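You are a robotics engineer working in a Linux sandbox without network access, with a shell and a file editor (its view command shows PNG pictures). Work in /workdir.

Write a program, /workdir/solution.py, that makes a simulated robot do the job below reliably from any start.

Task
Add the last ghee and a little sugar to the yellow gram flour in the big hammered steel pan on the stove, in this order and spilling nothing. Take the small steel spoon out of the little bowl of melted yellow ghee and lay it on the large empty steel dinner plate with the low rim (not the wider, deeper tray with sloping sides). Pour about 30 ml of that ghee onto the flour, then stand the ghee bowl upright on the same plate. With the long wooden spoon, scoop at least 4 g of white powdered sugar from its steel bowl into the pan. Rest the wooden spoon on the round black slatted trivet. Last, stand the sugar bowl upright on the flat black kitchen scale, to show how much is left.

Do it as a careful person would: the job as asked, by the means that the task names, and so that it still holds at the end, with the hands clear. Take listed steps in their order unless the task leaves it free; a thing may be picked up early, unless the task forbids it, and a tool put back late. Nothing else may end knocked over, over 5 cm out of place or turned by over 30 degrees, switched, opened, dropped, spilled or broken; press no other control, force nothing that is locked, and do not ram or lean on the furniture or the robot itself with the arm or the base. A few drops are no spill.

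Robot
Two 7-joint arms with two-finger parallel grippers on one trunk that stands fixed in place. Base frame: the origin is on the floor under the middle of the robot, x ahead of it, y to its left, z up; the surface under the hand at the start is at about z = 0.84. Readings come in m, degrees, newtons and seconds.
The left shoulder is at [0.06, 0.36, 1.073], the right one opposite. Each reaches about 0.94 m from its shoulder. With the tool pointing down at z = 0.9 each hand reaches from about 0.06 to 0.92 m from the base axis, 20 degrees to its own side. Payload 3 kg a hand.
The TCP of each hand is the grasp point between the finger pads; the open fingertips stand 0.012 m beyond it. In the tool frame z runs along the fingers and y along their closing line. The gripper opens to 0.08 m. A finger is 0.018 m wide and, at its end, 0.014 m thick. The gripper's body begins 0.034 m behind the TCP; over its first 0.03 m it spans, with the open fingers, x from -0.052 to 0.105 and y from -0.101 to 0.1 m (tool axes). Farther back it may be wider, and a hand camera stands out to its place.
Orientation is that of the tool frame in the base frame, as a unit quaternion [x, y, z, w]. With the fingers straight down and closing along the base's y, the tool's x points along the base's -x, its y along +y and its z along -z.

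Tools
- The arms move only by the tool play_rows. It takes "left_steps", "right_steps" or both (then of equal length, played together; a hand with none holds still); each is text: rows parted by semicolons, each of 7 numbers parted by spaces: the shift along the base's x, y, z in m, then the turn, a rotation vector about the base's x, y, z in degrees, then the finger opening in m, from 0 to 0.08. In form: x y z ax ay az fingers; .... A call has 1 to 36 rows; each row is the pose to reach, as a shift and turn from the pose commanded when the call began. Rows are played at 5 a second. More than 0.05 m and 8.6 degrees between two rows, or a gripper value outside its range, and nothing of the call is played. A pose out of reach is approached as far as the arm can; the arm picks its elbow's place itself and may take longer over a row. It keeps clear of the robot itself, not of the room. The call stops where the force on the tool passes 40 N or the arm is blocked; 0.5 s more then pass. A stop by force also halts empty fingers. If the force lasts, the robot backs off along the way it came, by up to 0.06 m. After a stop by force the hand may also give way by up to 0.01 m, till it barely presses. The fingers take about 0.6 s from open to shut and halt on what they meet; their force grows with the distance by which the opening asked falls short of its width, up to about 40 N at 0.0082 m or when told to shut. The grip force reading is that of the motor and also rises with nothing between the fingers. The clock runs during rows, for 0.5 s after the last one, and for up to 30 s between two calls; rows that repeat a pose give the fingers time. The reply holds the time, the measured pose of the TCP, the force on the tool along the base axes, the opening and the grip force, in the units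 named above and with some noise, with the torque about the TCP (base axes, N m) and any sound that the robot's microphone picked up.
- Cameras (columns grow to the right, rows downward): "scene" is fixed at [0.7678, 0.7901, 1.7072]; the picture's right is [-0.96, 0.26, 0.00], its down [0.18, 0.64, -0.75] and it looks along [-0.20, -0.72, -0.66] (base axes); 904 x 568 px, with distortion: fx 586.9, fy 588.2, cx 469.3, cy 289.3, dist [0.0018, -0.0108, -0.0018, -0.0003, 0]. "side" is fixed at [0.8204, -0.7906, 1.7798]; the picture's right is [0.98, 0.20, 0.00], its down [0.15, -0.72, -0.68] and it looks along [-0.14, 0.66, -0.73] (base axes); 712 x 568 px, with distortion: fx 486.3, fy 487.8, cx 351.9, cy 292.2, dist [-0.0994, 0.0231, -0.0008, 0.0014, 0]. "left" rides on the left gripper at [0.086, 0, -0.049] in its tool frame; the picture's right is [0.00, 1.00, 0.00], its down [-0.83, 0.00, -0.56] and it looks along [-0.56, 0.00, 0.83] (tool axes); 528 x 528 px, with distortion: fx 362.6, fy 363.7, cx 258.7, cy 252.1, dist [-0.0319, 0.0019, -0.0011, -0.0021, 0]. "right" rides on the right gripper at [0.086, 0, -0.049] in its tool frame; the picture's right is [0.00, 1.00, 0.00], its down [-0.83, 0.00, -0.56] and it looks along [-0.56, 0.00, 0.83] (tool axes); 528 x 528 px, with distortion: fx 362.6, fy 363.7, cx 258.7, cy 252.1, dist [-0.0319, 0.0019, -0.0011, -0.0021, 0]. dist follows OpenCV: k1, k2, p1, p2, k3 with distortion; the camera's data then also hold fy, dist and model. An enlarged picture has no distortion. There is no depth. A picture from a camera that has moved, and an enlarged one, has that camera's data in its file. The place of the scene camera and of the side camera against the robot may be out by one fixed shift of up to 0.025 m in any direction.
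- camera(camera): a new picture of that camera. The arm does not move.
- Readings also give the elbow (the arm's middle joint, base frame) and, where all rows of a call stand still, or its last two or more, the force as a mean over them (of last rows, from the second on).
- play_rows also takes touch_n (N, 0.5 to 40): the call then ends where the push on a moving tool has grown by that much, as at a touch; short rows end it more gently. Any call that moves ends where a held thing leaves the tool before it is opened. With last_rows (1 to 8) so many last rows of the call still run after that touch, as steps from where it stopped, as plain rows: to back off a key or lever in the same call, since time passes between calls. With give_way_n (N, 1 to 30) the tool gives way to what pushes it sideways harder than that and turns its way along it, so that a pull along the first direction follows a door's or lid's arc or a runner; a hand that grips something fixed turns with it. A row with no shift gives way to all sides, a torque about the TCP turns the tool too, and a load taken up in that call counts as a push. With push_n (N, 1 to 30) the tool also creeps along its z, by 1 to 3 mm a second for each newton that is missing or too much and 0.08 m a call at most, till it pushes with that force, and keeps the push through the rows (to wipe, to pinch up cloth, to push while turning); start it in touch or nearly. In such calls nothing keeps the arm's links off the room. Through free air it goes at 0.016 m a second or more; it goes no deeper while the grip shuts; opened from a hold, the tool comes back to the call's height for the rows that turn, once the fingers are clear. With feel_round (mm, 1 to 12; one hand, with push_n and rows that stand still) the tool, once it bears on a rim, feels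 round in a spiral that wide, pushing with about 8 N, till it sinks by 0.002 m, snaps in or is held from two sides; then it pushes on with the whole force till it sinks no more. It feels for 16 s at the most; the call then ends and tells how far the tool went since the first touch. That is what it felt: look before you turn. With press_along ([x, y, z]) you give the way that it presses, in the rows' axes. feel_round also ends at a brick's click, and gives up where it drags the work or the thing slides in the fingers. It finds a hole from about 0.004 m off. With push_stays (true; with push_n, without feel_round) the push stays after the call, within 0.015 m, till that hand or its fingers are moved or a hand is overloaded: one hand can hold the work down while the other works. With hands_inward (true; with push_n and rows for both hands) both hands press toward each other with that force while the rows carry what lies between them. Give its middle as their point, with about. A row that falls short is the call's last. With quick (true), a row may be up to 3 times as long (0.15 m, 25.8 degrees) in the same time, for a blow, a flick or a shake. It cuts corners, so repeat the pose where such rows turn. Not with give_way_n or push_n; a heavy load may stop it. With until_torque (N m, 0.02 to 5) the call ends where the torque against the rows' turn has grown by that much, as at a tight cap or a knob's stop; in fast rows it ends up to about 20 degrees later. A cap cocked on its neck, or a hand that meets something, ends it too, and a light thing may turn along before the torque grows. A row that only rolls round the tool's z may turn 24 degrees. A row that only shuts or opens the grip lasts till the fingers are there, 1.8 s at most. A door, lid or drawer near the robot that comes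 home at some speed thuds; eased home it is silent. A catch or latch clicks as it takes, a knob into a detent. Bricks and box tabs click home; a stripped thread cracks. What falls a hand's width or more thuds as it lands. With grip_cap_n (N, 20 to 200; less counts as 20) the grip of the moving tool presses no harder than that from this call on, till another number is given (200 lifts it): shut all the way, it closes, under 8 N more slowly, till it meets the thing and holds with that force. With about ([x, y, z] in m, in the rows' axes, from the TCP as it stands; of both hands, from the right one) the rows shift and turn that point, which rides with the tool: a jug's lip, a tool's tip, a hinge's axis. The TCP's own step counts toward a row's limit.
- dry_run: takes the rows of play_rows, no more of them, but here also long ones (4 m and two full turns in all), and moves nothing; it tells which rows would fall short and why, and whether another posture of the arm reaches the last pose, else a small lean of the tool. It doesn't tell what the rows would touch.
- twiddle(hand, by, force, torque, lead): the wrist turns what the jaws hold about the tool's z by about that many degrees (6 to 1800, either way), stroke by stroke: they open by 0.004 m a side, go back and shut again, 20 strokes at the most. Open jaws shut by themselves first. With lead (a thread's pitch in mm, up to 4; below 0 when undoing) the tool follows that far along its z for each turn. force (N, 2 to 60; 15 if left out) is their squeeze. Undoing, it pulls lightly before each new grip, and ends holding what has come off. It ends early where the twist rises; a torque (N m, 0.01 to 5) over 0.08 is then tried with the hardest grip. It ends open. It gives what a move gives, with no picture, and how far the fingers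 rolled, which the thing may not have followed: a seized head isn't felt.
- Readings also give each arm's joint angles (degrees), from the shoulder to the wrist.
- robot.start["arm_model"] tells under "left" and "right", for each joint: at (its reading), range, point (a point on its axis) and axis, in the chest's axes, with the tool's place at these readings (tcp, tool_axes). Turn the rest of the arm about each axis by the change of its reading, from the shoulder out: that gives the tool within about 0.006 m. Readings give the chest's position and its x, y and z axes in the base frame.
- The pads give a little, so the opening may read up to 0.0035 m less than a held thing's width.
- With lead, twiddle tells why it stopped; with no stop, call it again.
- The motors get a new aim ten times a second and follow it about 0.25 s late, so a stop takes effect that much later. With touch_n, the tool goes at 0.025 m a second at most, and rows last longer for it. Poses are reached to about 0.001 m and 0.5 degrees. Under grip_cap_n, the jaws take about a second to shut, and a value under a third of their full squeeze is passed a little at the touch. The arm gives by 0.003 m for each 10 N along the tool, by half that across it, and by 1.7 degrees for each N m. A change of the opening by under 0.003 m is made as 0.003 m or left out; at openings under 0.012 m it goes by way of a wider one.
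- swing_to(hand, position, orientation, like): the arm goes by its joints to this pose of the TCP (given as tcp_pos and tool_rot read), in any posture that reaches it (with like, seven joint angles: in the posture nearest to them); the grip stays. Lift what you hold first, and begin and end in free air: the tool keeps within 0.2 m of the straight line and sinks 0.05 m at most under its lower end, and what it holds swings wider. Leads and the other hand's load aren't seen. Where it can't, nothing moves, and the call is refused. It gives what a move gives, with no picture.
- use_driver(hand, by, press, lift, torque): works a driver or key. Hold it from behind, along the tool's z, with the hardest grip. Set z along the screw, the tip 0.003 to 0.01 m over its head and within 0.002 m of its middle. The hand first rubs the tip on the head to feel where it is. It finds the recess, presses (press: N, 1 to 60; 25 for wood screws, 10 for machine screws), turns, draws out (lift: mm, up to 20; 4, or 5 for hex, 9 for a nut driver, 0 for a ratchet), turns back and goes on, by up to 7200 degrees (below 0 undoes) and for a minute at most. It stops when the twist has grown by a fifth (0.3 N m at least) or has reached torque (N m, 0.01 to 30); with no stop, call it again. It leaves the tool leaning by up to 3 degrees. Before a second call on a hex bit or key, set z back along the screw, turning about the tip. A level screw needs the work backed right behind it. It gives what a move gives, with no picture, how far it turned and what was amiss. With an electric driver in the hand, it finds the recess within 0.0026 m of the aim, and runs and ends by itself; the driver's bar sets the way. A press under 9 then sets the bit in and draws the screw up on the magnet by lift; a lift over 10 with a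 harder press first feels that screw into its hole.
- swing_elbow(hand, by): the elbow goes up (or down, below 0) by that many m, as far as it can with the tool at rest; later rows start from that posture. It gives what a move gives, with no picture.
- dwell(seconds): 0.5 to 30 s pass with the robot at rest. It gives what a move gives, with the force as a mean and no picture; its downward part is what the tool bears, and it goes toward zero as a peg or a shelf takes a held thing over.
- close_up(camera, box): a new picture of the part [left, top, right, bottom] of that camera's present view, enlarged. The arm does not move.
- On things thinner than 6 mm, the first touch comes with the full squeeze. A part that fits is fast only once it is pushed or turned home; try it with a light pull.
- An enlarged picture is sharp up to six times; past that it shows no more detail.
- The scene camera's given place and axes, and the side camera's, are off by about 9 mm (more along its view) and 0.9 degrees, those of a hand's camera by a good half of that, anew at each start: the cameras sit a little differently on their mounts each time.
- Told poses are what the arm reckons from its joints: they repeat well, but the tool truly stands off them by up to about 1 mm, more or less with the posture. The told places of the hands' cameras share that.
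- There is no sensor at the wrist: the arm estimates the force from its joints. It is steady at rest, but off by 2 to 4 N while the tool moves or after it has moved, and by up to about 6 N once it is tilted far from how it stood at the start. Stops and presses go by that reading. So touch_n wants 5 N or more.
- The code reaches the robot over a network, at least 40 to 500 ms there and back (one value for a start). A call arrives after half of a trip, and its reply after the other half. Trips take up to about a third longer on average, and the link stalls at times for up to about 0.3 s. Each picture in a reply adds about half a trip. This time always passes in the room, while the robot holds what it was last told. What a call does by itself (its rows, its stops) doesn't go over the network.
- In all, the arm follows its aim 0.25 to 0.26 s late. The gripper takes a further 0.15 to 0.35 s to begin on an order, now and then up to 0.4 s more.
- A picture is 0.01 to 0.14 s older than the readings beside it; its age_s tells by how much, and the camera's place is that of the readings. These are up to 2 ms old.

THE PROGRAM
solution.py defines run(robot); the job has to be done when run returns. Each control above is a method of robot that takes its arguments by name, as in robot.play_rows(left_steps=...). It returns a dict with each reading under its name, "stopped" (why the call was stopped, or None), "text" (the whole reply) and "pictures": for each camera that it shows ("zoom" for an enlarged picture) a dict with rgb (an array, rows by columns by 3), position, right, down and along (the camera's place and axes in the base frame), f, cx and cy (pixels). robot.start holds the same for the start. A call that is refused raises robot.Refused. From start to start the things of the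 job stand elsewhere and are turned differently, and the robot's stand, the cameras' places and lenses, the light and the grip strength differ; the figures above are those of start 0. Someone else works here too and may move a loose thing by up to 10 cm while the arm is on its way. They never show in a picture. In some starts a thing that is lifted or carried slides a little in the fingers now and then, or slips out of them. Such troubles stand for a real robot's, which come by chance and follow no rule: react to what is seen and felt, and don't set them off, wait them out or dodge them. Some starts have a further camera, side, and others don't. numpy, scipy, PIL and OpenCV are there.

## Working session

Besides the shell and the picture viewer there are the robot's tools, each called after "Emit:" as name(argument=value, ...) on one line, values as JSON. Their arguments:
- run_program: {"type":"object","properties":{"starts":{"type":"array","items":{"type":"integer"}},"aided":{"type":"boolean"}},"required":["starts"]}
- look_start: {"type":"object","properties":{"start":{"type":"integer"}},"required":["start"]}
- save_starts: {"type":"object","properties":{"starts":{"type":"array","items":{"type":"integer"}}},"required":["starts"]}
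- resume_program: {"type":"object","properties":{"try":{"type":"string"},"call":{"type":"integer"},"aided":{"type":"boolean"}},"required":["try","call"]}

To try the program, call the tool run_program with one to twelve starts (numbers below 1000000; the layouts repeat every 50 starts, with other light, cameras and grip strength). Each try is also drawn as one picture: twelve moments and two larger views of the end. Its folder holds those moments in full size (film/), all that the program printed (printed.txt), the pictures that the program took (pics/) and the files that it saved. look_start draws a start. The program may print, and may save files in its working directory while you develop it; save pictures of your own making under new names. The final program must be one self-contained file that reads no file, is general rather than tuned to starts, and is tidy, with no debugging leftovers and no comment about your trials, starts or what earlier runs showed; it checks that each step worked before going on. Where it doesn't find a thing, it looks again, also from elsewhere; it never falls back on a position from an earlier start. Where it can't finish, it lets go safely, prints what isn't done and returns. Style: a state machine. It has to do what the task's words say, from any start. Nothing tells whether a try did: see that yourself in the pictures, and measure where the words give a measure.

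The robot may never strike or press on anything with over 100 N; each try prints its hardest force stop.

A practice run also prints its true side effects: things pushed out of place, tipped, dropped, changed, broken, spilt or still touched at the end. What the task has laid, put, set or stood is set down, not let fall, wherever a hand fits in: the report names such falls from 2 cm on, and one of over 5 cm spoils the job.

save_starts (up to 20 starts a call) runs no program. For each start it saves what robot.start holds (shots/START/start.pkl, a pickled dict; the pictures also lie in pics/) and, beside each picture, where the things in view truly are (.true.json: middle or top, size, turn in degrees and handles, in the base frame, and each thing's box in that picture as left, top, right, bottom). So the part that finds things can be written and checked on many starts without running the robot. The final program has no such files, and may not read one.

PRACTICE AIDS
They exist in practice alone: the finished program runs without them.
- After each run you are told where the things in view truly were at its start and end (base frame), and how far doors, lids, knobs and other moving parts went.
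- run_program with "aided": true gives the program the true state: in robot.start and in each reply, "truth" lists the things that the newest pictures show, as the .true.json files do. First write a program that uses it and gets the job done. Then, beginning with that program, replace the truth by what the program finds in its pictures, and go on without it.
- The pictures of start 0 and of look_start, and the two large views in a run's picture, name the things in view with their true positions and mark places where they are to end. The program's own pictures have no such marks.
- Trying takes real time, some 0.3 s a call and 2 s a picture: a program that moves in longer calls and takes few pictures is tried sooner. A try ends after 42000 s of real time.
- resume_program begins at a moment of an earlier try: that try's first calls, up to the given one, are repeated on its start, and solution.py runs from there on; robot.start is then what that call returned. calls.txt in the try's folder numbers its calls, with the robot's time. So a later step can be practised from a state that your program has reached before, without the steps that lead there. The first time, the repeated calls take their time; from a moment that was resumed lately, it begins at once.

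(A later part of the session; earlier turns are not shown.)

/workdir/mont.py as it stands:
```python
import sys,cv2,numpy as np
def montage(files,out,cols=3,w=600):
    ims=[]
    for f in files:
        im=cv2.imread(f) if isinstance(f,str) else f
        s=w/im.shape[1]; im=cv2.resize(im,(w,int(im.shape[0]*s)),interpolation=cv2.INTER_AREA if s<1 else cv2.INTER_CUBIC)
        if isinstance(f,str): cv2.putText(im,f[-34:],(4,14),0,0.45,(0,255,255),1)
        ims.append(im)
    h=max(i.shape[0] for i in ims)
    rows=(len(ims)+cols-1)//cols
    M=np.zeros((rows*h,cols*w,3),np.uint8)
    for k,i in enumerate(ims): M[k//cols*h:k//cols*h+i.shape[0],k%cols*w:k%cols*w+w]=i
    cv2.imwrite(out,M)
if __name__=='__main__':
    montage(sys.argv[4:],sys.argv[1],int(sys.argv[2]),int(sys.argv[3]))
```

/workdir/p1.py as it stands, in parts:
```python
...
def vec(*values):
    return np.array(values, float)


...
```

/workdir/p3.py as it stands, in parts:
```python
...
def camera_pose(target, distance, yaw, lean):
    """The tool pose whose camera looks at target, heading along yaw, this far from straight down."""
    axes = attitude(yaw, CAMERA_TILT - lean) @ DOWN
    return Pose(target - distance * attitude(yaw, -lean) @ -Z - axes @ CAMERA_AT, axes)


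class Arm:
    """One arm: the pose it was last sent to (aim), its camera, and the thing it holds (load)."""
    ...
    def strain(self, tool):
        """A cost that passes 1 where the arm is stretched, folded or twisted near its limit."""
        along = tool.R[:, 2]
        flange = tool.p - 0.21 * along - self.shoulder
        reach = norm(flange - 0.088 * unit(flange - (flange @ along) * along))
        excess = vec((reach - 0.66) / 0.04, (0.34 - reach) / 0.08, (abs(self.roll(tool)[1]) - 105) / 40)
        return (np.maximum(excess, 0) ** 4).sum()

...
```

```bash
cd /workdir && sed -n 1,420p p4.py
```

```text
# ------------------------------------------------------------------------------------- the job

GHEE_WANTED = 30.0  # ml
SUGAR_WANTED = 7.0  # g, with a margin over the 4 g that are asked for
SUPPORT = {"small spoon": "plate", "ghee bowl": "plate", "wooden spoon": "trivet",
           "sugar bowl": "scale"}
FLOOR = {"plate": COUNTER + 0.003, "trivet": COUNTER + 0.018, "scale": COUNTER + 0.018}
OPENING = {"small spoon": 0.032, "ghee bowl": 0.03, "wooden spoon": 0.038, "sugar bowl": 0.03}
WIDTH = {"small spoon": 0.012, "ghee bowl": 0.003, "wooden spoon": 0.021, "sugar bowl": 0.003}

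# The wooden spoon's tip on its way through the sugar: past the bowl's middle, height, pitch.
SCOOP = [(-0.02, 0.955, 40), (-0.016, 0.885, 40), (0.004, 0.857, 40), (0.034, 0.853, 35),
         (0.047, 0.857, 27), (0.051, 0.869, 21), (0.049, 0.897, 8), (0.044, 0.925, 0)]


def grips(name, thing):
    """Ways to take a thing: its pose, the tool's pose in its frame, and a cost."""
    if "bowl" in name:
        y, z, slope = (0.0495, -0.012, -13) if name == "ghee bowl" else (-0.0675, -0.011, 5)
        on_rim = Pose((0, y, z), attitude(180, 0, -slope) @ DOWN)
        return [(Pose(thing.p, attitude(yaw)), on_rim, 0.0) for yaw in range(0, 360, 10)]
    x, z, lean = (-0.048, 0.003, 0) if name == "small spoon" else (-0.133, 0.0, 20)
    return [(thing, Pose((x + dx, 0, z), turn(Y, less - lean) @ DOWN), abs(dx) * 30 + less / 30)
            for dx in (0, -0.004, 0.006) for less in (0, 5, 10) if less <= lean]


def lying(name, point, floor, yaw):
    """The pose of a thing that lies flat on a floor of this height."""
    height, pitch = SHAPES[name].rests[0]
    return Pose(at_height(point, floor + height), attitude(yaw, pitch))


def middle_of(support, pose):
    return pose(0.02 * X) if support == "scale" else pose.p


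def rests_on(name, thing, support):
    """Whether a thing at this pose is on its support at that one."""
    allowed = {"plate": 0.07, "trivet": 0.07, "scale": 0.025}[SUPPORT[name]]
    flat = lying(name, middle_of(SUPPORT[name], support), FLOOR[SUPPORT[name]], 0)
    return norm(thing.p - flat.p) < allowed and abs(thing.p[2] - flat.p[2]) < 0.01


class Job:
    """The state machine. Each state does a piece of the job, checks it and names the next state."""

    def __init__(self, robot):
        self.robot = robot
        self.left, self.right = Arm(robot, "left"), Arm(robot, "right")
        self.places = {}  # where each thing was last seen
        self.views = []  # the latest pictures
        self.ghee_at_first = self.ghee_now = None
        self.sugar_added = 0.0
        self.steps = {self.lay_small_spoon: "lay the small spoon on the plate",
                      self.pour_ghee: "pour the ghee onto the flour",
                      self.stand_ghee_bowl: "stand the ghee bowl on the plate",
                      self.scoop_sugar: "scoop sugar into the pan",
                      self.rest_wooden_spoon: "rest the wooden spoon on the trivet",
                      self.weigh_sugar_bowl: "stand the sugar bowl on the scale"}
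        self.done = set()

    def run(self):
        state, visits = self.survey, Counter()
        while state and visits[state] < 6:
            visits[state] += 1
            try:
                state = state()
            except (Setback, self.robot.Refused) as trouble:
                print(f"{state.__name__}: {trouble}")
                self.back_off()
        self.finish()

    def after(self, step):
        self.done.add(step)
        return next((state for state in self.steps if state not in self.done), self.inspect)

    # ---- moving about

    def cost(self, arm, room, tool, opening=None):
        return arm.strain(tool) + crowding(room.clearance(arm.solid(tool, opening)))

    def room(self, *without):
        return Room(self.places, (self.left.load, self.right.load, *without))

    def travel(self, arm, goal, pace=None):
        """Up, across at the lowest height that is clear, and down to goal."""
        room = self.room()
        for height in np.arange(COUNTER + 0.16, COUNTER + 0.4, 0.03):
            start, end = (pose.raised_to(max(pose.p[2], height)) for pose in (arm.aim, goal))
            way = arm.between(start, end, np.linspace(0, 1, 16)[1:-1])
            if all(room.clearance(arm.solid(pose)) > 0.02 for pose in way):
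                break
        for pose in (start, end, goal):
            arm.move(pose, pace)

    def park(self, arm):
        aside = Pose(arm.shoulder + (0.36, 0.22 * arm.side, 0.12), DOWN)
        if arm.load:
            level = lying(arm.load, aside.p, 0, (arm.aim @ arm.hold).yaw)
            aside = Pose(aside.p, arm.tool_for(level).R)
        if norm(arm.aim.p - aside.p) > 0.01:
            self.travel(arm, aside)

    def make_way_for(self, arm):
        self.park(self.right if arm is self.left else self.left)

    def back_off(self):
        """After a setback: hands that are low go up, and empty ones open a little first."""
        for arm in (self.left, self.right):
            try:
                if not arm.load and arm.opening < 0.03:
                    arm.set_fingers(0.03)
                if arm.solid(arm.aim)[:, 2].min() < COUNTER + 0.09:
                    arm.move(arm.aim.shifted(0.08 * Z), arm.STEADY)
            except (Setback, self.robot.Refused) as trouble:
                print(f"backing off: {trouble}")

    # ---- looking

    def look_at(self, arm, target, distance, lean, yaws):
        """A picture of target with an empty hand, from the first of the yaws that suits the arm."""
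        room, arm.opening = self.room(), 0.08
        tools = [camera_pose(target, distance, yaw, lean) for yaw in yaws]
        costs = [self.cost(arm, room, tool, 0.08) + 0.02 * rank for rank, tool in enumerate(tools)]
        self.travel(arm, tools[np.argmin(costs)])
        if arm.gap < 0.07:
            arm.set_fingers(0.08)
        return arm.look()

    def floors(self, name):
        return [COUNTER, FLOOR[SUPPORT[name]]] if name in SUPPORT else [COUNTER]

    def locate(self, arm, name):
        """Finds a thing in two pictures: where it was last seen, or else from farther off."""
        self.make_way_for(arm)
        near = 0.36 if name in ("wooden spoon", "plate", "trivet", "scale") else 0.27
        for distance, half, swing in ((near, 0.12, 0), (0.42, 0.25, 60), (0.5, 0.45, -60)):
            thing = self.places[name]
            target = at_height(thing.p, COUNTER + 0.03)
            outward = bearing(target - arm.shoulder)
            across = wrap(2 * (thing.yaw + 90 - outward)) / 2 if "spoon" in name else -30 * arm.side
            yaws = outward + across + swing + vec(0, 20, -20, 40, -40, 180, 60, -60, 90, -90)
            self.views = [self.look_at(arm, target, distance, lean, yaws) for lean in (6, 32)]
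            found = find(name, self.views, target, half, self.floors(name))
            if found:
                self.places[name] = found
                return found if norm(found.p - thing.p) < 0.06 else self.locate(arm, name)
        raise Setback(f"the {name} is not to be seen")

    def update_hold(self, arm, view):
        """Finds the load in a picture, and takes note if it has slid in the fingers."""
        expected = arm.aim @ arm.hold
        fit, seen = fit_in_hand(view, arm.load, arm.aim, expected)
        DEBUG.append(("hold", arm.load, fit, (expected.inverse() @ seen).p * 1000, (expected.inverse() @ seen).pitch))
        if fit < 0.5:
            raise Setback(f"the {arm.load} is not seen in the hand")
        tilt = (expected.inverse() @ seen).tilt
        if "spoon" in arm.load or tilt > 3 or norm(seen.p - expected.p) > 0.004:
            arm.hold = arm.aim.inverse() @ seen
        return seen

    def update_own_hold(self, arm):
        view = arm.picture()
        seen = self.update_hold(arm, view)
        return view.hide(arm.hand(arm.aim)[:4]), seen

    # ---- taking and setting down

    def take(self, arm, name):
        """Takes the thing, unless the hand has it already."""
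        if arm.load != name:
            self.grasp(arm, name, self.locate(arm, name))

    def grasp(self, arm, name, seen):
        room, opening = self.room(name), OPENING[name]
        thing, grip, _ = min(grips(name, seen),
                             key=lambda way: self.cost(arm, room, way[0] @ way[1], opening) + way[2])
        tool = thing @ grip
        lowest = arm.solid(tool, opening)[:, 2].min()
        tool = tool.shifted(max(0.0, self.floor_under(tool.p) + 0.001 - lowest) * Z)
        arm.opening = opening
        self.travel(arm, tool @ Pose(-0.05 * Z))
        if not still_there(arm.look(), name, seen):
            raise Setback(f"the {name} is no longer where it was seen")
        if arm.feel(tool) > 0.004 and arm.feel(tool) > 0.004:
            raise Setback(f"the fingers met something on their way to the {name}")
        arm.set_fingers(0.0)
        if not 0.45 * WIDTH[name] < arm.gap < WIDTH[name] + 0.006:
            raise Setback(f"the fingers missed the {name}")
        arm.load, arm.hold = name, arm.aim.inverse() @ thing
        arm.move(arm.aim.shifted(0.03 * Z), arm.GENTLE)
        arm.wait(2 if name == "small spoon" else 0.5)

    def floor_under(self, point):
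        for support, radius in (("plate", 0.11), ("trivet", 0.1), ("scale", 0.1)):
            if norm((point - self.places[support].p)[:2]) < radius:
                return FLOOR[support]
        return COUNTER

    def best_spot(self, arm, spots, room):
        """Of the pairs of a pose for the load and its cost, the one that suits the arm best."""
        opening = WIDTH[arm.load] + 0.014
        spots = sorted((cost + arm.strain(arm.tool_for(spot)), rank, spot)
                       for rank, (spot, cost) in enumerate(spots))
        least, best = np.inf, None
        for cost, _, spot in spots:
            if cost < least:
                cost += crowding(room.clearance(arm.solid(arm.tool_for(spot), opening)))
                least, best = (cost, spot) if cost < least else (least, best)
        return best

    def place(self, arm, spots):
        """Carries the load to its support, looks at that again, sets the load down and checks it."""
        name, support = arm.load, SUPPORT[arm.load]
        self.make_way_for(arm)

        def choose():
            return self.best_spot(arm, spots(), self.room(None if support == "plate" else support))

        for offset, half in (((0, 0, 0.19), 0.13), ((-0.04, 0, 0.28), 0.3), ((0.05, 0.05, 0.28), 0.3)):
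            self.travel(arm, arm.tool_for(choose()).shifted(offset))
            view = self.update_own_hold(arm)[0].hide(arm.load_body(arm.aim)) if "bowl" in name else arm.look()
            found = find(support, [view], self.places[support].p, half)
            if found:
                self.places[support] = found
                break
        else:
            raise Setback(f"the {support} is not to be seen")
        self.set_down(arm, choose())
        if not self.is_in_place(arm, name):
            raise Setback(f"the {name} is not on the {support}")

    def set_down(self, arm, spot):
        """Lowers the load until it touches, lets go and draws back."""
        name, tool = arm.load, arm.tool_for(spot)
        if name == "wooden spoon":  # comes in low, under what may overhang the stove's edge
            self.travel(arm, tool.shifted(vec(-0.05, 0, 0.06)))
            arm.move(tool.shifted(0.03 * Z))
        else:
            self.travel(arm, tool.shifted(0.03 * Z))
        self.places[name] = spot
        left = arm.feel(tool.shifted(-0.008 * Z))
        if left > 0.012:
            left = arm.feel(tool.shifted(-0.008 * Z))
        DEBUG.append(("down", name, left))
        if left > 0.024:
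            raise Setback(f"the {name} touched something too early")
        if not arm.reply["stopped"]:
            raise Setback(f"nothing bears the {name}")
        arm.load = None
        arm.set_fingers(WIDTH[name] + (0.022 if "bowl" in name else 0.012))
        arm.move(arm.aim @ Pose(-0.04 * Z), arm.STEADY)

    def is_in_place(self, arm, name):
        thing, support = self.locate(arm, name), SUPPORT[name]
        self.places[support] = (find(support, self.views, self.places[support].p, 0.12)
                                or self.locate(arm, support))
        return rests_on(name, thing, self.places[support])

    def counter_spots(self, name):
        """Places on the bare counter between the plate and the stove."""
        plate, pan = self.places["plate"].p, self.places["pan"].p
        for x, y, yaw in product(np.arange(plate[0] + 0.12, pan[0] - 0.24, 0.02),
                                 np.arange(plate[1], pan[1] + 0.04, 0.02), range(0, 360, 30)):
            if self.floor_under(vec(x, y, 0)) == COUNTER:
                yield lying(name, (x, y), COUNTER, yaw), 0.3 * norm(vec(x, y, 0) - at_height(plate, 0))

    def ghee_bowl_spot(self):
        """On the plate, away from the wooden spoon's handle and toward the robot."""
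        plate = at_height(self.places["plate"].p, 0)
        handle = at_height(self.places["wooden spoon"](-0.168 * X), 0)
        return plate + 0.042 * unit(unit(plate - handle) - 0.9 * X)

    def plate_spots(self, name):
        plate, kept = self.places["plate"].p, self.ghee_bowl_spot()
        for radius, angle, yaw in product((0.02, 0.035, 0.045, 0.055), range(0, 360, 15),
                                          range(0, 360, 15)):
            spot = lying(name, plate + radius * heading(angle), FLOOR["plate"], yaw)
            body = spot(SHAPES[name].body)
            if name == "ghee bowl":
                yield spot, 8 * norm(at_height(spot.p, 0) - kept)
            elif norm((body - plate)[:, :2]).max() < 0.097:
                yield spot, crowding(norm((body - kept)[:, :2]).min() - 0.05)

    def trivet_spots(self):
        """With the spoon's weight over the trivet, across its slats, the hand toward the robot."""
        trivet = self.places["trivet"]
        for yaw, back, aside in product(range(0, 360, 5), (0.02, 0.035, 0.05), (0, -0.015, 0.015, -0.03, 0.03)):
            point = trivet.p + turn(Z, yaw) @ vec(-back, aside, 0)
            along_slats = max(0.0, abs(heading(yaw) @ trivet.R[:, 0]) - 0.9)
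            cost = 12 * norm(vec(back - 0.02, aside)) + 6 * along_slats + 0.5 * (1 - heading(yaw)[0])
            yield lying("wooden spoon", point, FLOOR["trivet"], yaw), cost

    # ---- the states

    def survey(self):
        """Calibrates both hand cameras over the counter and finds the things of the job."""
        views = []
        for arm in (self.left, self.right):
            own = [arm.look()] if arm.aim.p[2] > COUNTER + 0.4 else []
            self.make_way_for(arm)
            for x, y, distance, yaw, lean in ((0.47, 0.29, 0.55, 0, 3), (0.5, 0.17, 0.48, -65, 12),
                                              (0.55, 0.31, 0.48, 35, 15)):
                target = vec(x, y * arm.side, COUNTER)
                own.append(self.look_at(arm, target, distance, lean, [yaw * arm.side]))
            if arm is self.left:
                own.append(self.look_at(arm, vec(0.85, 0.15, COUNTER + 0.2), 0.45, 30, [-10]))
                pan_view = own.pop()
            arm.mount = calibrate(own)
            views += own
        pan_view.seat(self.left.mount)
        for name in ("pan", "plate", "ghee bowl", "sugar bowl", "trivet", "scale", "wooden spoon"):
            found = (find(name, [pan_view], (0.9, 0.1), 0.4) if name == "pan"
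                     else find(name, views, (0.5, 0), 0.65))
            if not found:
                raise Setback(f"the {name} is not to be seen")
            self.places[name] = found
        self.places["small spoon"] = (find("small spoon", views[-3:], self.places["ghee bowl"].p, 0.06)
                                      or self.places["ghee bowl"])
        return self.lay_small_spoon

    def lay_small_spoon(self):
        self.take(self.right, "small spoon")
        self.place(self.right, lambda: self.plate_spots("small spoon"))
        return self.after(self.lay_small_spoon)

    def pour_ghee(self):
        arm = self.left
        if not arm.load:
            bowl = self.locate(arm, "ghee bowl")
            self.ghee_now = ghee_volume(self.views, bowl)
            self.ghee_at_first = self.ghee_at_first or self.ghee_now
            self.grasp(arm, "ghee bowl", bowl)
        keep = self.ghee_at_first - GHEE_WANTED
        self.update_own_hold(arm)
        self.travel(arm, self.pouring(0))
        view, _ = self.update_own_hold(arm)
        pan = find("pan", [view.hide(arm.load_body(arm.aim))], self.places["pan"].p, 0.12)
        DEBUG.append(("pan", pan and pan.p - self.places["pan"].p))
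        brim = np.interp(self.ghee_now, KEPT_VOLUME, KEPT_AT_TILT) - 6
        tilt = np.interp(keep, KEPT_VOLUME, KEPT_AT_TILT)
        arm.sweep([self.pouring(angle) for angle in np.linspace(0, brim, 8)], (0.02, 4))
        self.update_own_hold(arm)
        arm.sweep([self.pouring(angle) for angle in np.linspace(brim, tilt, 4)], (0.01, 1.5))
        arm.wait(3)
        arm.sweep([self.pouring(angle) for angle in np.linspace(tilt, 36, 4)], (0.02, 4))
        arm.wait(3)
        arm.sweep([self.pouring(angle) for angle in np.linspace(36, 0, 8)], (0.02, 4))
        arm.wait(1.5)
        view, bowl = self.update_own_hold(arm)
        self.ghee_now = ghee_volume([view], bowl)
        print(f"ghee: {self.ghee_at_first:.0f} ml at first, {self.ghee_now:.0f} ml left, tilt {tilt:.1f}")
        return self.after(self.pour_ghee)

    def pouring(self, tilt):
        """The tool pose that holds the ghee bowl's lip over the flour, or short of it when upright."""
        pan = self.places["pan"].p
        outward = bearing(pan - self.left.shoulder)
        lip = pan - np.interp(tilt, (0, 35), (0.215, 0.055)) * heading(outward)
        lip[2] += np.interp(tilt, (0, 45), (0.084, 0.039))
        return self.left.tool_for(Pose(lip, attitude(outward + 47, -tilt)) @ Pose(0.053 * X))

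    def stand_ghee_bowl(self):
        self.take(self.left, "ghee bowl")
        self.place(self.left, lambda: self.plate_spots("ghee bowl"))
        self.ghee_now = ghee_volume(self.views, self.places["ghee bowl"])
        print(f"poured about {self.ghee_at_first - self.ghee_now:.0f} ml of ghee, {self.ghee_now:.0f} ml left")
        return self.after(self.stand_ghee_bowl)

    def scooping(self, yaw):
        bowl = self.places["sugar bowl"].p
        return [self.right.tool_for(Pose(at_height(bowl + past * heading(yaw), z), attitude(yaw, pitch))
                                    @ Pose(-WOODEN_TIP)) for past, z, pitch in SCOOP]

    def watch_spoon(self):
        """A picture of the wooden spoon by the other hand, and the spoon's pose in it."""
        view = self.left.look().hide(self.right.hand(self.right.aim))
        return view, self.update_hold(self.right, view)

    def scoop_sugar(self):
        arm = self.right
        self.take(arm, "wooden spoon")
        bowl = self.locate(self.left, "sugar bowl")
        room, outward = self.room("sugar bowl"), bearing(bowl.p - arm.shoulder)
        costs = {yaw: max(self.cost(arm, room, tool) for tool in self.scooping(yaw)) + abs(yaw - outward) / 200
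                 for yaw in outward + np.arange(-40, 41, 5)}
        yaw = min(costs, key=costs.get)
        DEBUG.append(("scoop", yaw, costs[yaw]))
        if costs[yaw] > 1.5:
            return self.fetch_sugar_bowl
        self.look_at(self.left, at_height(bowl.p - 0.06 * heading(yaw), COUNTER + 0.12), 0.36, 48,
                     yaw - vec(105, 115, 95, 125, 85, 135))
        self.travel(arm, self.scooping(yaw)[0])
        view, _ = self.watch_spoon()
        again = find("sugar bowl", [view.hide(arm.load_body(arm.aim))], bowl.p, 0.03)
        if not again or norm(again.p - bowl.p) > 0.006:
            raise Setback("the sugar bowl is no longer where it was seen")
        stations = self.scooping(yaw)
        arm.sweep(stations[:2], arm.GENTLE)
        arm.sweep(stations[2:], (0.006, 2.5))
        arm.wait(1)
        cover = sugar_cover(*self.watch_spoon())
        print("cover", cover)
        if cover < 0.15:
            raise Setback("the spoon came up with too little sugar")
        return self.tip_sugar

    def fetch_sugar_bowl(self):
        """Brings the sugar bowl to where the wooden spoon can reach into it."""
        self.take(self.left, "sugar bowl")
        self.update_own_hold(self.left)
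        self.set_down(self.left, self.best_spot(self.left, self.counter_spots("sugar bowl"), self.room()))
        return self.scoop_sugar

    def tip_sugar(self):
        arm, pan = self.right, self.places["pan"].p
        if not arm.load:
            return self.scoop_sugar
```

```bash
cd /workdir && sed -n 421,900p p4.py; cat pdev.py dev.py t15.py
```

```text
        yaw = bearing(pan - arm.shoulder)

        def over_pan(roll):
            head = pan - 0.045 * heading(yaw) + 0.048 * Z
            return arm.tool_for(Pose(head, attitude(yaw, 0, roll)) @ Pose(-WOODEN_HEAD))

        self.look_at(self.left, pan - 0.06 * heading(yaw), 0.42, 55, yaw - vec(80, 70, 90, 60))
        self.travel(arm, over_pan(0), arm.GENTLE)
        view, spoon = self.watch_spoon()
        before = sugar_cover(view, spoon)
        arm.move(over_pan(0), arm.GENTLE)
        arm.sweep([over_pan(roll) for roll in range(-10, -91, -10)], (0.02, 4))
        arm.wait(1)
        arm.sweep([over_pan(roll) for roll in range(-80, 1, 10)], (0.03, 6))
        left = sugar_cover(*self.watch_spoon())
        self.sugar_added += 28 * (before ** 1.3 - left ** 1.3)
        print(f"added about {self.sugar_added:.0f} g of sugar", before, left)
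        return self.scoop_sugar if self.sugar_added < SUGAR_WANTED else self.after(self.scoop_sugar)

    def rest_wooden_spoon(self):
        self.take(self.right, "wooden spoon")
        self.place(self.right, self.trivet_spots)
        return self.after(self.rest_wooden_spoon)

    def weigh_sugar_bowl(self):
        self.take(self.left, "sugar bowl")
        self.update_own_hold(self.left)
        self.place(self.left, lambda: [
            (lying("sugar bowl", middle_of("scale", self.places["scale"]), FLOOR["scale"], yaw), 0)
            for yaw in range(0, 360, 10)])
        return self.after(self.weigh_sugar_bowl)

    def inspect(self):
        return None

    def finish(self):
        """Sets down what is still held, takes the hands away and says what isn't done."""
        for arm in (self.left, self.right):
            try:
                if arm.load:
                    self.set_down(arm, self.best_spot(arm, self.counter_spots(arm.load), self.room()))
                self.park(arm)
            except (Setback, self.robot.Refused) as trouble:
                print(f"finishing: {trouble}")
        undone = [text for step, text in self.steps.items() if step not in self.done]
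        print("Not done: " + "; ".join(undone) if undone else "All done.")


def run(robot):
    Job(robot).run()


# ---- dev wrapper
import pickle, traceback
class Spy:
    def __init__(s, r): s._r=r; s.log=[]; s.start=r.start; s.Refused=r.Refused; s.n=0; s.job=None; s.last=r.start
    def __getattr__(s, k):
        f=getattr(s._r,k)
        def g(**kw):
            r=f(**kw); s.n+=1
            st=[fr.name for fr in traceback.extract_stack() if hasattr(Job,fr.name) and fr.name!='run']
            while DEBUG: s.log.append(dict(n=s.n-1,debug=DEBUG.pop(0)))
            e=dict(n=s.n,call=k,stack=st,reply={a:b for a,b in r.items() if a!='text' or r['stopped'] or 'sound' in b or 'heard' in b},
                   arms={a.name:dict(aim=(a.aim.p,a.aim.R),load=a.load,hold=a.hold and (a.hold.p,a.hold.R),mount=a.mount,gap=a.gap) for a in (s.job.left,s.job.right)},
                   places={n:(p.p,p.R) for n,p in s.job.places.items()},kw={a:(b if 'steps' not in a else b.count(';')+1) for a,b in kw.items()})
            s.log.append(e)
            return r
        return g
def run(robot):
    spy=Spy(robot); spy.job=job=Job(spy)
    try: job.run()
    finally:
        while DEBUG: spy.log.append(dict(n=spy.n,debug=DEBUG.pop(0)))
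        pickle.dump(spy.log,open('log.pkl','wb'))
import pickle,glob,time,sys
exec("".join(open(f"p{k}.py").read() for k in (1,2,3,4)))
from mont import montage
np.set_printoptions(precision=4,suppress=True,linewidth=170)
def finger_boxes(tool,gap): return [tool(p) for p in hand_parts(round(gap,3))[:4]]
def tool_of(r,hand):
    v=View(r['pictures'].get(hand) or r['pictures']['zoom'],np.zeros(6))
    c,s=np.cos(np.radians(34.1)),np.sin(np.radians(34.1))
    return v.told@Pose(CAMERA_AT,np.column_stack([[0,1,0],[-c,0,-s],[-s,0,c]])).inverse()
def mkview(r,hand,mount=np.zeros(6),gap=.08):
    p=r['pictures'].get(hand) or r['pictures']['zoom']
    return View(p,mount).hide(finger_boxes(tool_of(r,hand),gap) if hand in r['pictures'] and gap else ())
TN={'plate':'steel dinner plate','ghee bowl':'steel ghee bowl','sugar bowl':'steel sugar bowl','pan':'hammered steel kadhai pan','trivet':'trivet','scale':'kitchen scale','wooden spoon':'wooden spoon','small spoon':'steel ghee spoon'}
def truths(log):
    T={}
    for t,r in log: T.update({q['name']:q for q in r.get('truth',[])})
    if 'kitchen scale pan' in T: T['kitchen scale']={'centre':np.array(T['kitchen scale pan']['top'])-[.018,0,0]}
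    return {k:np.array(T[v]['centre']) for k,v in TN.items() if v in T}
def draw(v,pts=(),col=(0,0,255),s=1):
    im=cv2.resize((v.rgb*(.6+.4*v.free[...,None]))[...,::-1].astype(np.uint8),None,fx=s,fy=s,interpolation=cv2.INTER_CUBIC)
    for P in pts:
        for u in v.pixels(P): cv2.circle(im,tuple(int(k) for k in np.round((u+.5)*s-.5)),1 if s>1 else 0,col,-1)
    return im
from dev import *
M=pickle.load(open('tmp/mounts.pkl','rb'))
ims=[]
for d in sorted(glob.glob('runs/010_*')):
    log=pickle.load(open(d+'/log.pkl','rb')); T=truths(log)
    vs=[mkview(r,'right',M[d,'right']) for k,r in log if k in('R','start')]
    grid=plan_grid(T['trivet'],.3,COUNTER+.012,.003)
    G=[]
    for v in vs:
        g,f=v.sample(grid,blur(v.grey,1),v.free); G.append(np.where(f>.99,g,np.nan))
    G=np.array(G); cnt=(~np.isnan(G)).sum(0); m=np.nan_to_num(np.fmin.reduce(G),nan=0)
    med=np.median(m[cnt>=2]); e=(m-med)*(cnt>=1)
    im=np.dstack([np.clip(e*150+60,0,255)]*3).astype(np.uint8); im[(e>.75)&(cnt>=2)]=(0,0,255); im[(e>.75)&(cnt==1)]=(0,255,0)
    ims.append(np.ascontiguousarray(im[::-1,::-1]))
montage(ims,'tmp/m.jpg',6,300)
```

```bash
cd /workdir && sh build.sh dev && cat build.sh last.sh mont.py && ls runs | tail -5
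```

```text
1185 solution.py
cd /workdir; cat p1.py p2.py p3.py p4.py > solution.py; [ "$1" = dev ] && cat pdev.py >> solution.py; python3 -c "import ast;ast.parse(open('solution.py').read())" && wc -l solution.py
d=$(ls -d runs/* | tail -1); python3 mont.py tmp/m.jpg ${1:-3} ${2:-450} $(ls $d/pics/*.png | grep -v /000_); echo $d
import sys,cv2,numpy as np
def montage(files,out,cols=3,w=600):
    ims=[]
    for f in files:
        im=cv2.imread(f) if isinstance(f,str) else f
        s=w/im.shape[1]; im=cv2.resize(im,(w,int(im.shape[0]*s)),interpolation=cv2.INTER_AREA if s<1 else cv2.INTER_CUBIC)
        if isinstance(f,str): cv2.putText(im,f[-34:],(4,14),0,0.45,(0,255,255),1)
        ims.append(im)
    h=max(i.shape[0] for i in ims)
    rows=(len(ims)+cols-1)//cols
    M=np.zeros((rows*h,cols*w,3),np.uint8)
    for k,i in enumerate(ims): M[k//cols*h:k//cols*h+i.shape[0],k%cols*w:k%cols*w+w]=i
    cv2.imwrite(out,M)
if __name__=='__main__':
    montage(sys.argv[4:],sys.argv[1],int(sys.argv[2]),int(sys.argv[3]))
010_start119
010_start124
010_start130
010_start133
010_start136
```

Emit:
run_program(starts=[0])

```text
start 0: the program ran to its end; ended at 86 s after 50 calls; force stops 0; side effects: none; picture: runs/011_start0/film.png
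truly, at the start (base frame, m): steel ghee spoon middle [0.611, -0.071, 0.875], turned -140.0 degrees; steel dinner plate middle [0.43, -0.12, 0.854], turned -90.0 degrees; steel ghee bowl middle [0.638, -0.054, 0.864], turned -90.0 degrees; hammered steel kadhai pan middle [0.95, 0.15, 1.001], turned -90.0 degrees; wooden spoon middle [0.447, 0.092, 0.859], turned -90.0 degrees; steel sugar bowl middle [0.585, 0.203, 0.871], turned 165.0 degrees; trivet middle [0.45, -0.418, 0.849], turned 109.0 degrees; kitchen scale pan top [0.438, 0.39, 0.858], turned -90.0 degrees
truly, at the end (base frame, m): steel ghee spoon middle [0.611, -0.071, 0.875], turned -140.0 degrees; steel dinner plate middle [0.43, -0.12, 0.854], turned -90.0 degrees; steel ghee bowl middle [0.638, -0.054, 0.864], turned -90.0 degrees; hammered steel kadhai pan middle [0.95, 0.15, 1.001], turned -90.0 degrees; wooden spoon middle [0.447, 0.092, 0.859], turned -90.0 degrees; steel sugar bowl middle [0.585, 0.203, 0.871], turned 165.0 degrees; trivet middle [0.45, -0.418, 0.849], turned 109.0 degrees; kitchen scale pan top [0.438, 0.39, 0.858], turned -90.0 degrees; tall steel besan tin lid middle [0.7, -0.65, 0.965], turned -90.0 degrees; steel raisin bowl middle [0.61, 0.605, 0.86], turned -90.0 degrees; kitchen scale middle [0.42, 0.39, 0.849], turned -90.0 degrees; steel cashew bowl middle [0.62, 0.495, 0.86], turned -90.0 degrees; lighter plunger middle [0.632, -0.606, 0.85], slid to -0.0 (shut 0.0, open 0.014); steel gas lighter middle [0.632, -0.526, 0.849], turned -90.0 degrees; tall steel besan tin middle [0.7, -0.65, 0.905], turned -90.0 degrees; short steel ghee tin lid middle [0.66, -0.8, 0.92], turned -90.0 degrees
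truly, parts that move: lighter plunger slides from 0 (shut) to 14 (open) mm: -0 at the start, -0 to -0 on the way, -0 at the end; kitchen scale tare button slides from 0 (shut) to 2 (open) mm: -0 at the start, -0 to -0 on the way, -0 at the end
survey: the left arm was held up: None
survey: the left arm was held up: None
survey: the left arm was held up: None
survey: the left arm was held up: None
survey: the left arm was held up: None
survey: the left arm was held up: None
Not done: lay the small spoon on the plate; pour the ghee onto the flour; stand the ghee bowl on the plate; scoop sugar into the pan; rest the wooden spoon on the trivet; stand the sugar bowl on the scale
```

```bash
cd /workdir && cat > lg.py <<'E'
from dev import *
def load(d):
    if not d.startswith('runs'): d=sorted(glob.glob(f'runs/{d}*'))[-1]
    return pickle.load(open(d+'/log.pkl','rb'))
def rnd(x):
    if isinstance(x,(float,np.floating)): return round(float(x),3)
    if isinstance(x,np.ndarray): return np.round(x,4).tolist()
    if isinstance(x,(tuple,list)): return [rnd(y) for y in x]
    return x
def show(d,a=0,b=9999,only=None):
    for e in load(d):
        if not a<=e['n']<=b: continue
        if 'debug' in e: print('   D',e['n'],rnd(e['debug'])); continue
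        if only=='d' and not e['reply'].get('stopped') and 'text' not in e['reply']: continue
        r=e['reply']; h='left' if 'left_steps' in e['kw'] or e['kw'].get('camera')=='left' else 'right'
        s=f"{e['n']} {e['call']} {'/'.join(e['stack'][-3:])} {list(e['kw'].items())}"
        if f'{h}_tcp_pos' in r: s+=f" t={r['clock']} p={rnd(np.array(r[h+'_tcp_pos']))} F={rnd(np.array(r[h+'_contact_force']))} gap={r[h+'_finger_gap']} j={np.round(r[h+'_joint angles']).astype(int).tolist()}"
        if r.get('stopped'): s+=' STOP '+r['stopped'][:90]
        if 'text' in r and ('sound' in r['text'] or 'heard' in r['text']): s+=' TXT '+' '.join(l for l in r['text'].split('\n') if 'sound' in l or 'heard' in l)
        print(s)
if __name__=='__main__':
    show(sys.argv[1],*map(int,sys.argv[2:4]),*sys.argv[4:5])
E
python3 lg.py 011 0 30; head -30 runs/011_start0/calls.txt | cut -c1-250
```

```text
1 camera survey [('camera', 'left')]
2 play_rows make_way_for/park/travel [('right_steps', 16)] t=3.9 p=[0.4202, -0.58, 1.193] F=[0.5, 0.3, 0.5] gap=0.0799 j=[3, -29, -28, 126, -13, 80, -19]
3 play_rows survey/look_at/travel [('left_steps', 7)] t=5.9 p=[0.4893, 0.2904, 1.3033] F=[0.1, 0.7, 0.6] gap=0.0799 j=[5, 3, 2, 78, 4, 130, 9]
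4 camera survey/look_at [('camera', 'left')]
5 play_rows survey/look_at/travel [('left_steps', 14)] t=9.4 p=[0.4835, 0.205, 1.2317] F=[-0.3, 1.2, 0.5] gap=0.0799 j=[15, -9, 11, 103, -12, 102, -40]
6 camera survey/look_at [('camera', 'left')]
7 play_rows survey/look_at/travel [('left_steps', 21)] t=14.3 p=[0.5012, 0.2759, 1.2293] F=[0.3, 0.5, 1.2] gap=0.0799 j=[2, -10, 3, 105, 13, 100, 40]
8 camera survey/look_at [('camera', 'left')]
9 play_rows survey/look_at/travel [('left_steps', 10)] t=16.8 p=[0.6406, 0.2081, 1.3263] F=[-0.7, 0.1, 1.5] gap=0.0799 j=[11, 35, 8, 26, -2, 128, 21]
10 camera survey [('camera', 'left')]
11 play_rows survey/look_at/travel [('left_steps', 7)] t=18.9 p=[0.4894, 0.2899, 1.3031] F=[0.2, 1.4, 0.6] gap=0.0799 j=[1, 3, 6, 78, 5, 130, 9]
12 camera survey/look_at [('camera', 'left')]
13 play_rows survey/look_at/travel [('left_steps', 14)] t=22.4 p=[0.4838, 0.2045, 1.2319] F=[0.2, 0.6, 1.0] gap=0.0799 j=[11, -9, 15, 103, -12, 102, -41]
14 camera survey/look_at [('camera', 'left')]
15 play_rows survey/look_at/travel [('left_steps', 21)] t=27.3 p=[0.5019, 0.2763, 1.2296] F=[0.8, 1.0, 1.0] gap=0.0799 j=[-2, -10, 6, 105, 13, 100, 39]
16 camera survey/look_at [('camera', 'left')]
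17 play_rows survey/look_at/travel [('left_steps', 10)] t=29.9 p=[0.6406, 0.2075, 1.3265] F=[0.4, 0.5, 0.3] gap=0.0799 j=[10, 35, 10, 26, -2, 128, 22]
18 camera survey [('camera', 'left')]
19 play_rows survey/look_at/travel [('left_steps', 7)] t=31.9 p=[0.4897, 0.2907, 1.3024] F=[-1.1, 1.7, 0.5] gap=0.0799 j=[0, 3, 8, 78, 4, 130, 10]
20 camera survey/look_at [('camera', 'left')]
21 play_rows survey/look_at/travel [('left_steps', 14)] t=35.4 p=[0.4831, 0.2052, 1.2319] F=[-0.5, 0.3, 0.8] gap=0.0799 j=[10, -9, 16, 103, -12, 102, -41]
22 camera survey/look_at [('camera', 'left')]
23 play_rows survey/look_at/travel [('left_steps', 21)] t=40.3 p=[0.5015, 0.2767, 1.2291] F=[0.5, 0.3, 1.5] gap=0.0799 j=[-3, -10, 7, 105, 13, 100, 39]
24 camera survey/look_at [('camera', 'left')]
25 play_rows survey/look_at/travel [('left_steps', 10)] t=42.8 p=[0.6409, 0.2085, 1.3259] F=[0.1, -0.4, 1.8] gap=0.0799 j=[9, 34, 13, 28, -4, 127, 22]
26 camera survey [('camera', 'left')]
27 play_rows survey/look_at/travel [('left_steps', 7)] t=44.9 p=[0.4887, 0.2903, 1.3035] F=[0.1, 1.3, 0.7] gap=0.0799 j=[-2, 3, 10, 78, 4, 130, 9]
28 camera survey/look_at [('camera', 'left')]
29 play_rows survey/look_at/travel [('left_steps', 14)] t=48.3 p=[0.4832, 0.2044, 1.2317] F=[-0.3, 0.9, 0.1] gap=0.0799 j=[8, -9, 18, 103, -12, 102, -41]
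30 camera survey/look_at [('camera', 'left')]
1 0.1 s camera
2 3.9 s play_rows
3 5.9 s play_rows
4 6.0 s camera
5 9.4 s play_rows
6 9.4 s camera
7 14.3 s play_rows
8 14.3 s camera
9 16.8 s play_rows
10 16.9 s camera
11 18.9 s play_rows
12 19.0 s camera
13 22.4 s play_rows
14 22.4 s camera
15 27.3 s play_rows
16 27.3 s camera
17 29.9 s play_rows
18 29.9 s camera
19 31.9 s play_rows
20 32.0 s camera
21 35.4 s play_rows
22 35.5 s camera
23 40.3 s play_rows
24 40.3 s camera
25 42.8 s play_rows
26 42.9 s camera
27 44.9 s play_rows
28 44.9 s camera
29 48.3 s play_rows
30 48.4 s camera
```

```bash
cd /workdir && cat sim.py && cat > t16.py <<'E'
from dev import *
class R: start=pickle.load(open('shots/0/start.pkl','rb'))
a=Arm(R,'left')
for t,d,y,l in (((.85,.15,1.04),.45,-10,30),((.88,.13,1.02),.45,-10,48),((.88,.13,1.02),.42,-15,42),((.88,.13,1.02),.48,-15,50),((.88,.13,1.02),.4,-15,45)):
    p=camera_pose(vec(*t),d,y,l); print(p.p,a.strain(p))
E
python3 t16.py
```

```text
# offline planning check over the 50 layouts (no physics): costs and clearances of the chosen poses
from dev import *
import json
class Fake:
    start=pickle.load(open('shots/0/start.pkl','rb')); Refused=KeyError
def layout(s):
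    T={}
    for f in glob.glob(f'shots/{s}/pics/*.true.json'):
        d=json.load(open(f))
        for t in (d if isinstance(d,list) else d.get('things',d)): T[t['name']]=t
    c=lambda n:np.array(T[TN[n]]['centre']); pan=c('pan'); sh=at_height(pan-[.95,.15,0],0)
    P={'pan':Pose(at_height(pan,1.041)),'plate':Pose(at_height(c('plate'),.867)),'ghee bowl':Pose(at_height(c('ghee bowl'),.888)),'sugar bowl':Pose(at_height(c('sugar bowl'),.902)),
       'trivet':Pose(at_height(c('trivet'),.858),attitude(T['trivet']['yaw']+TRIV)),'scale':Pose(vec(.42,.39,.858)+sh),'wooden spoon':Pose(at_height(c('wooden spoon'),.8625),attitude(90,6)),'small spoon':Pose(vec(.613,-.069,.8794)+sh,attitude(40,28.3))}
    return P
TRIV=float(sys.argv[1]) if len(sys.argv)>1 else 0
def clutter(pan):
    pts=np.vstack([Outline([(-.32,-.61,.858),(-.32,-.78,.858)],[(-.345,-.73,.858),(-.285,-.73,.858)],spacing=.005).points,Outline(oval(.057),spacing=.005).points+(-.25,-.8,.97)])+at_height(pan,0)
    return cKDTree(np.vstack([pts-k*.005*Z for k in range(27)]))
if __name__=='__main__':
  for s in range(50):
    j=Job(Fake); j.places=layout(s); out=f'{s:2d}'; t0=time.time()
    def grasp(arm,name):
        global out
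        room=j.room(name); o=OPENING[name]
        th,g,_=min(grips(name,j.places[name]),key=lambda w:j.cost(arm,room,w[0]@w[1],o)+w[2])
        out+=f' |{name[:2]} g{arm.strain(th@g):.1f}/{room.clearance(arm.solid(th@g,o))*1e3:.0f}'+(f' l{(g@Pose((0,0,0),DOWN)).pitch:.0f}' if 'woo' in name else '')
        arm.load,arm.hold=name,g.inverse()
    def put(arm,spots,sup):
        global out
        room=j.room(None if sup=='plate' else sup); sp=j.best_spot(arm,spots,room); t=arm.tool_for(sp); sol=arm.solid(t,WIDTH[arm.load]+.014)
        out+=f' p{arm.strain(t):.1f},{arm.strain(t.shifted(.19*Z)):.1f}/{room.clearance(sol)*1e3:.0f} {((sp.p-j.places[sup].p)[:2]*1e3).round().astype(int)}y{sp.yaw:.0f}'
        if sup=='trivet': out+=f' c{clutter(j.places["pan"].p).query(sol)[0].min()*1e3:.0f}'
        j.places[arm.load]=sp; arm.load=None
    L,R=j.left,j.right
    grasp(R,'small spoon'); put(R,j.plate_spots('small spoon'),'plate')
    grasp(L,'ghee bowl'); out+=' pour%.1f'%max(L.strain(j.pouring(a)) for a in range(0,60,5)); put(L,j.plate_spots('ghee bowl'),'plate')
    grasp(R,'wooden spoon'); room=j.room('sugar bowl'); ow=bearing(j.places['sugar bowl'].p-R.shoulder)
    out+=' sc%.1f'%min(max(j.cost(R,room,t,.02) for t in j.scooping(y)) for y in ow+np.arange(-40,41,5)); put(R,j.trivet_spots(),'trivet')
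    grasp(L,'sugar bowl'); put(L,[(lying('sugar bowl',middle_of('scale',j.places['scale']),.858,y),0) for y in range(0,360,10)],'scale')
    if len(sys.argv)<3 or s in map(int,sys.argv[2:]): print(out.replace('[ ','[').replace('  ',' ').replace('0.0','0'))
[0.7094 0.1748 1.3747] 126.54984407467204
[0.6445 0.1715 1.2942] 0.0
[0.6973 0.1789 1.2954] 0.24738830811871218
[0.6177 0.2003 1.305 ] 0.0
[0.6973 0.179  1.271 ] 3.5466747021745068e-06
```

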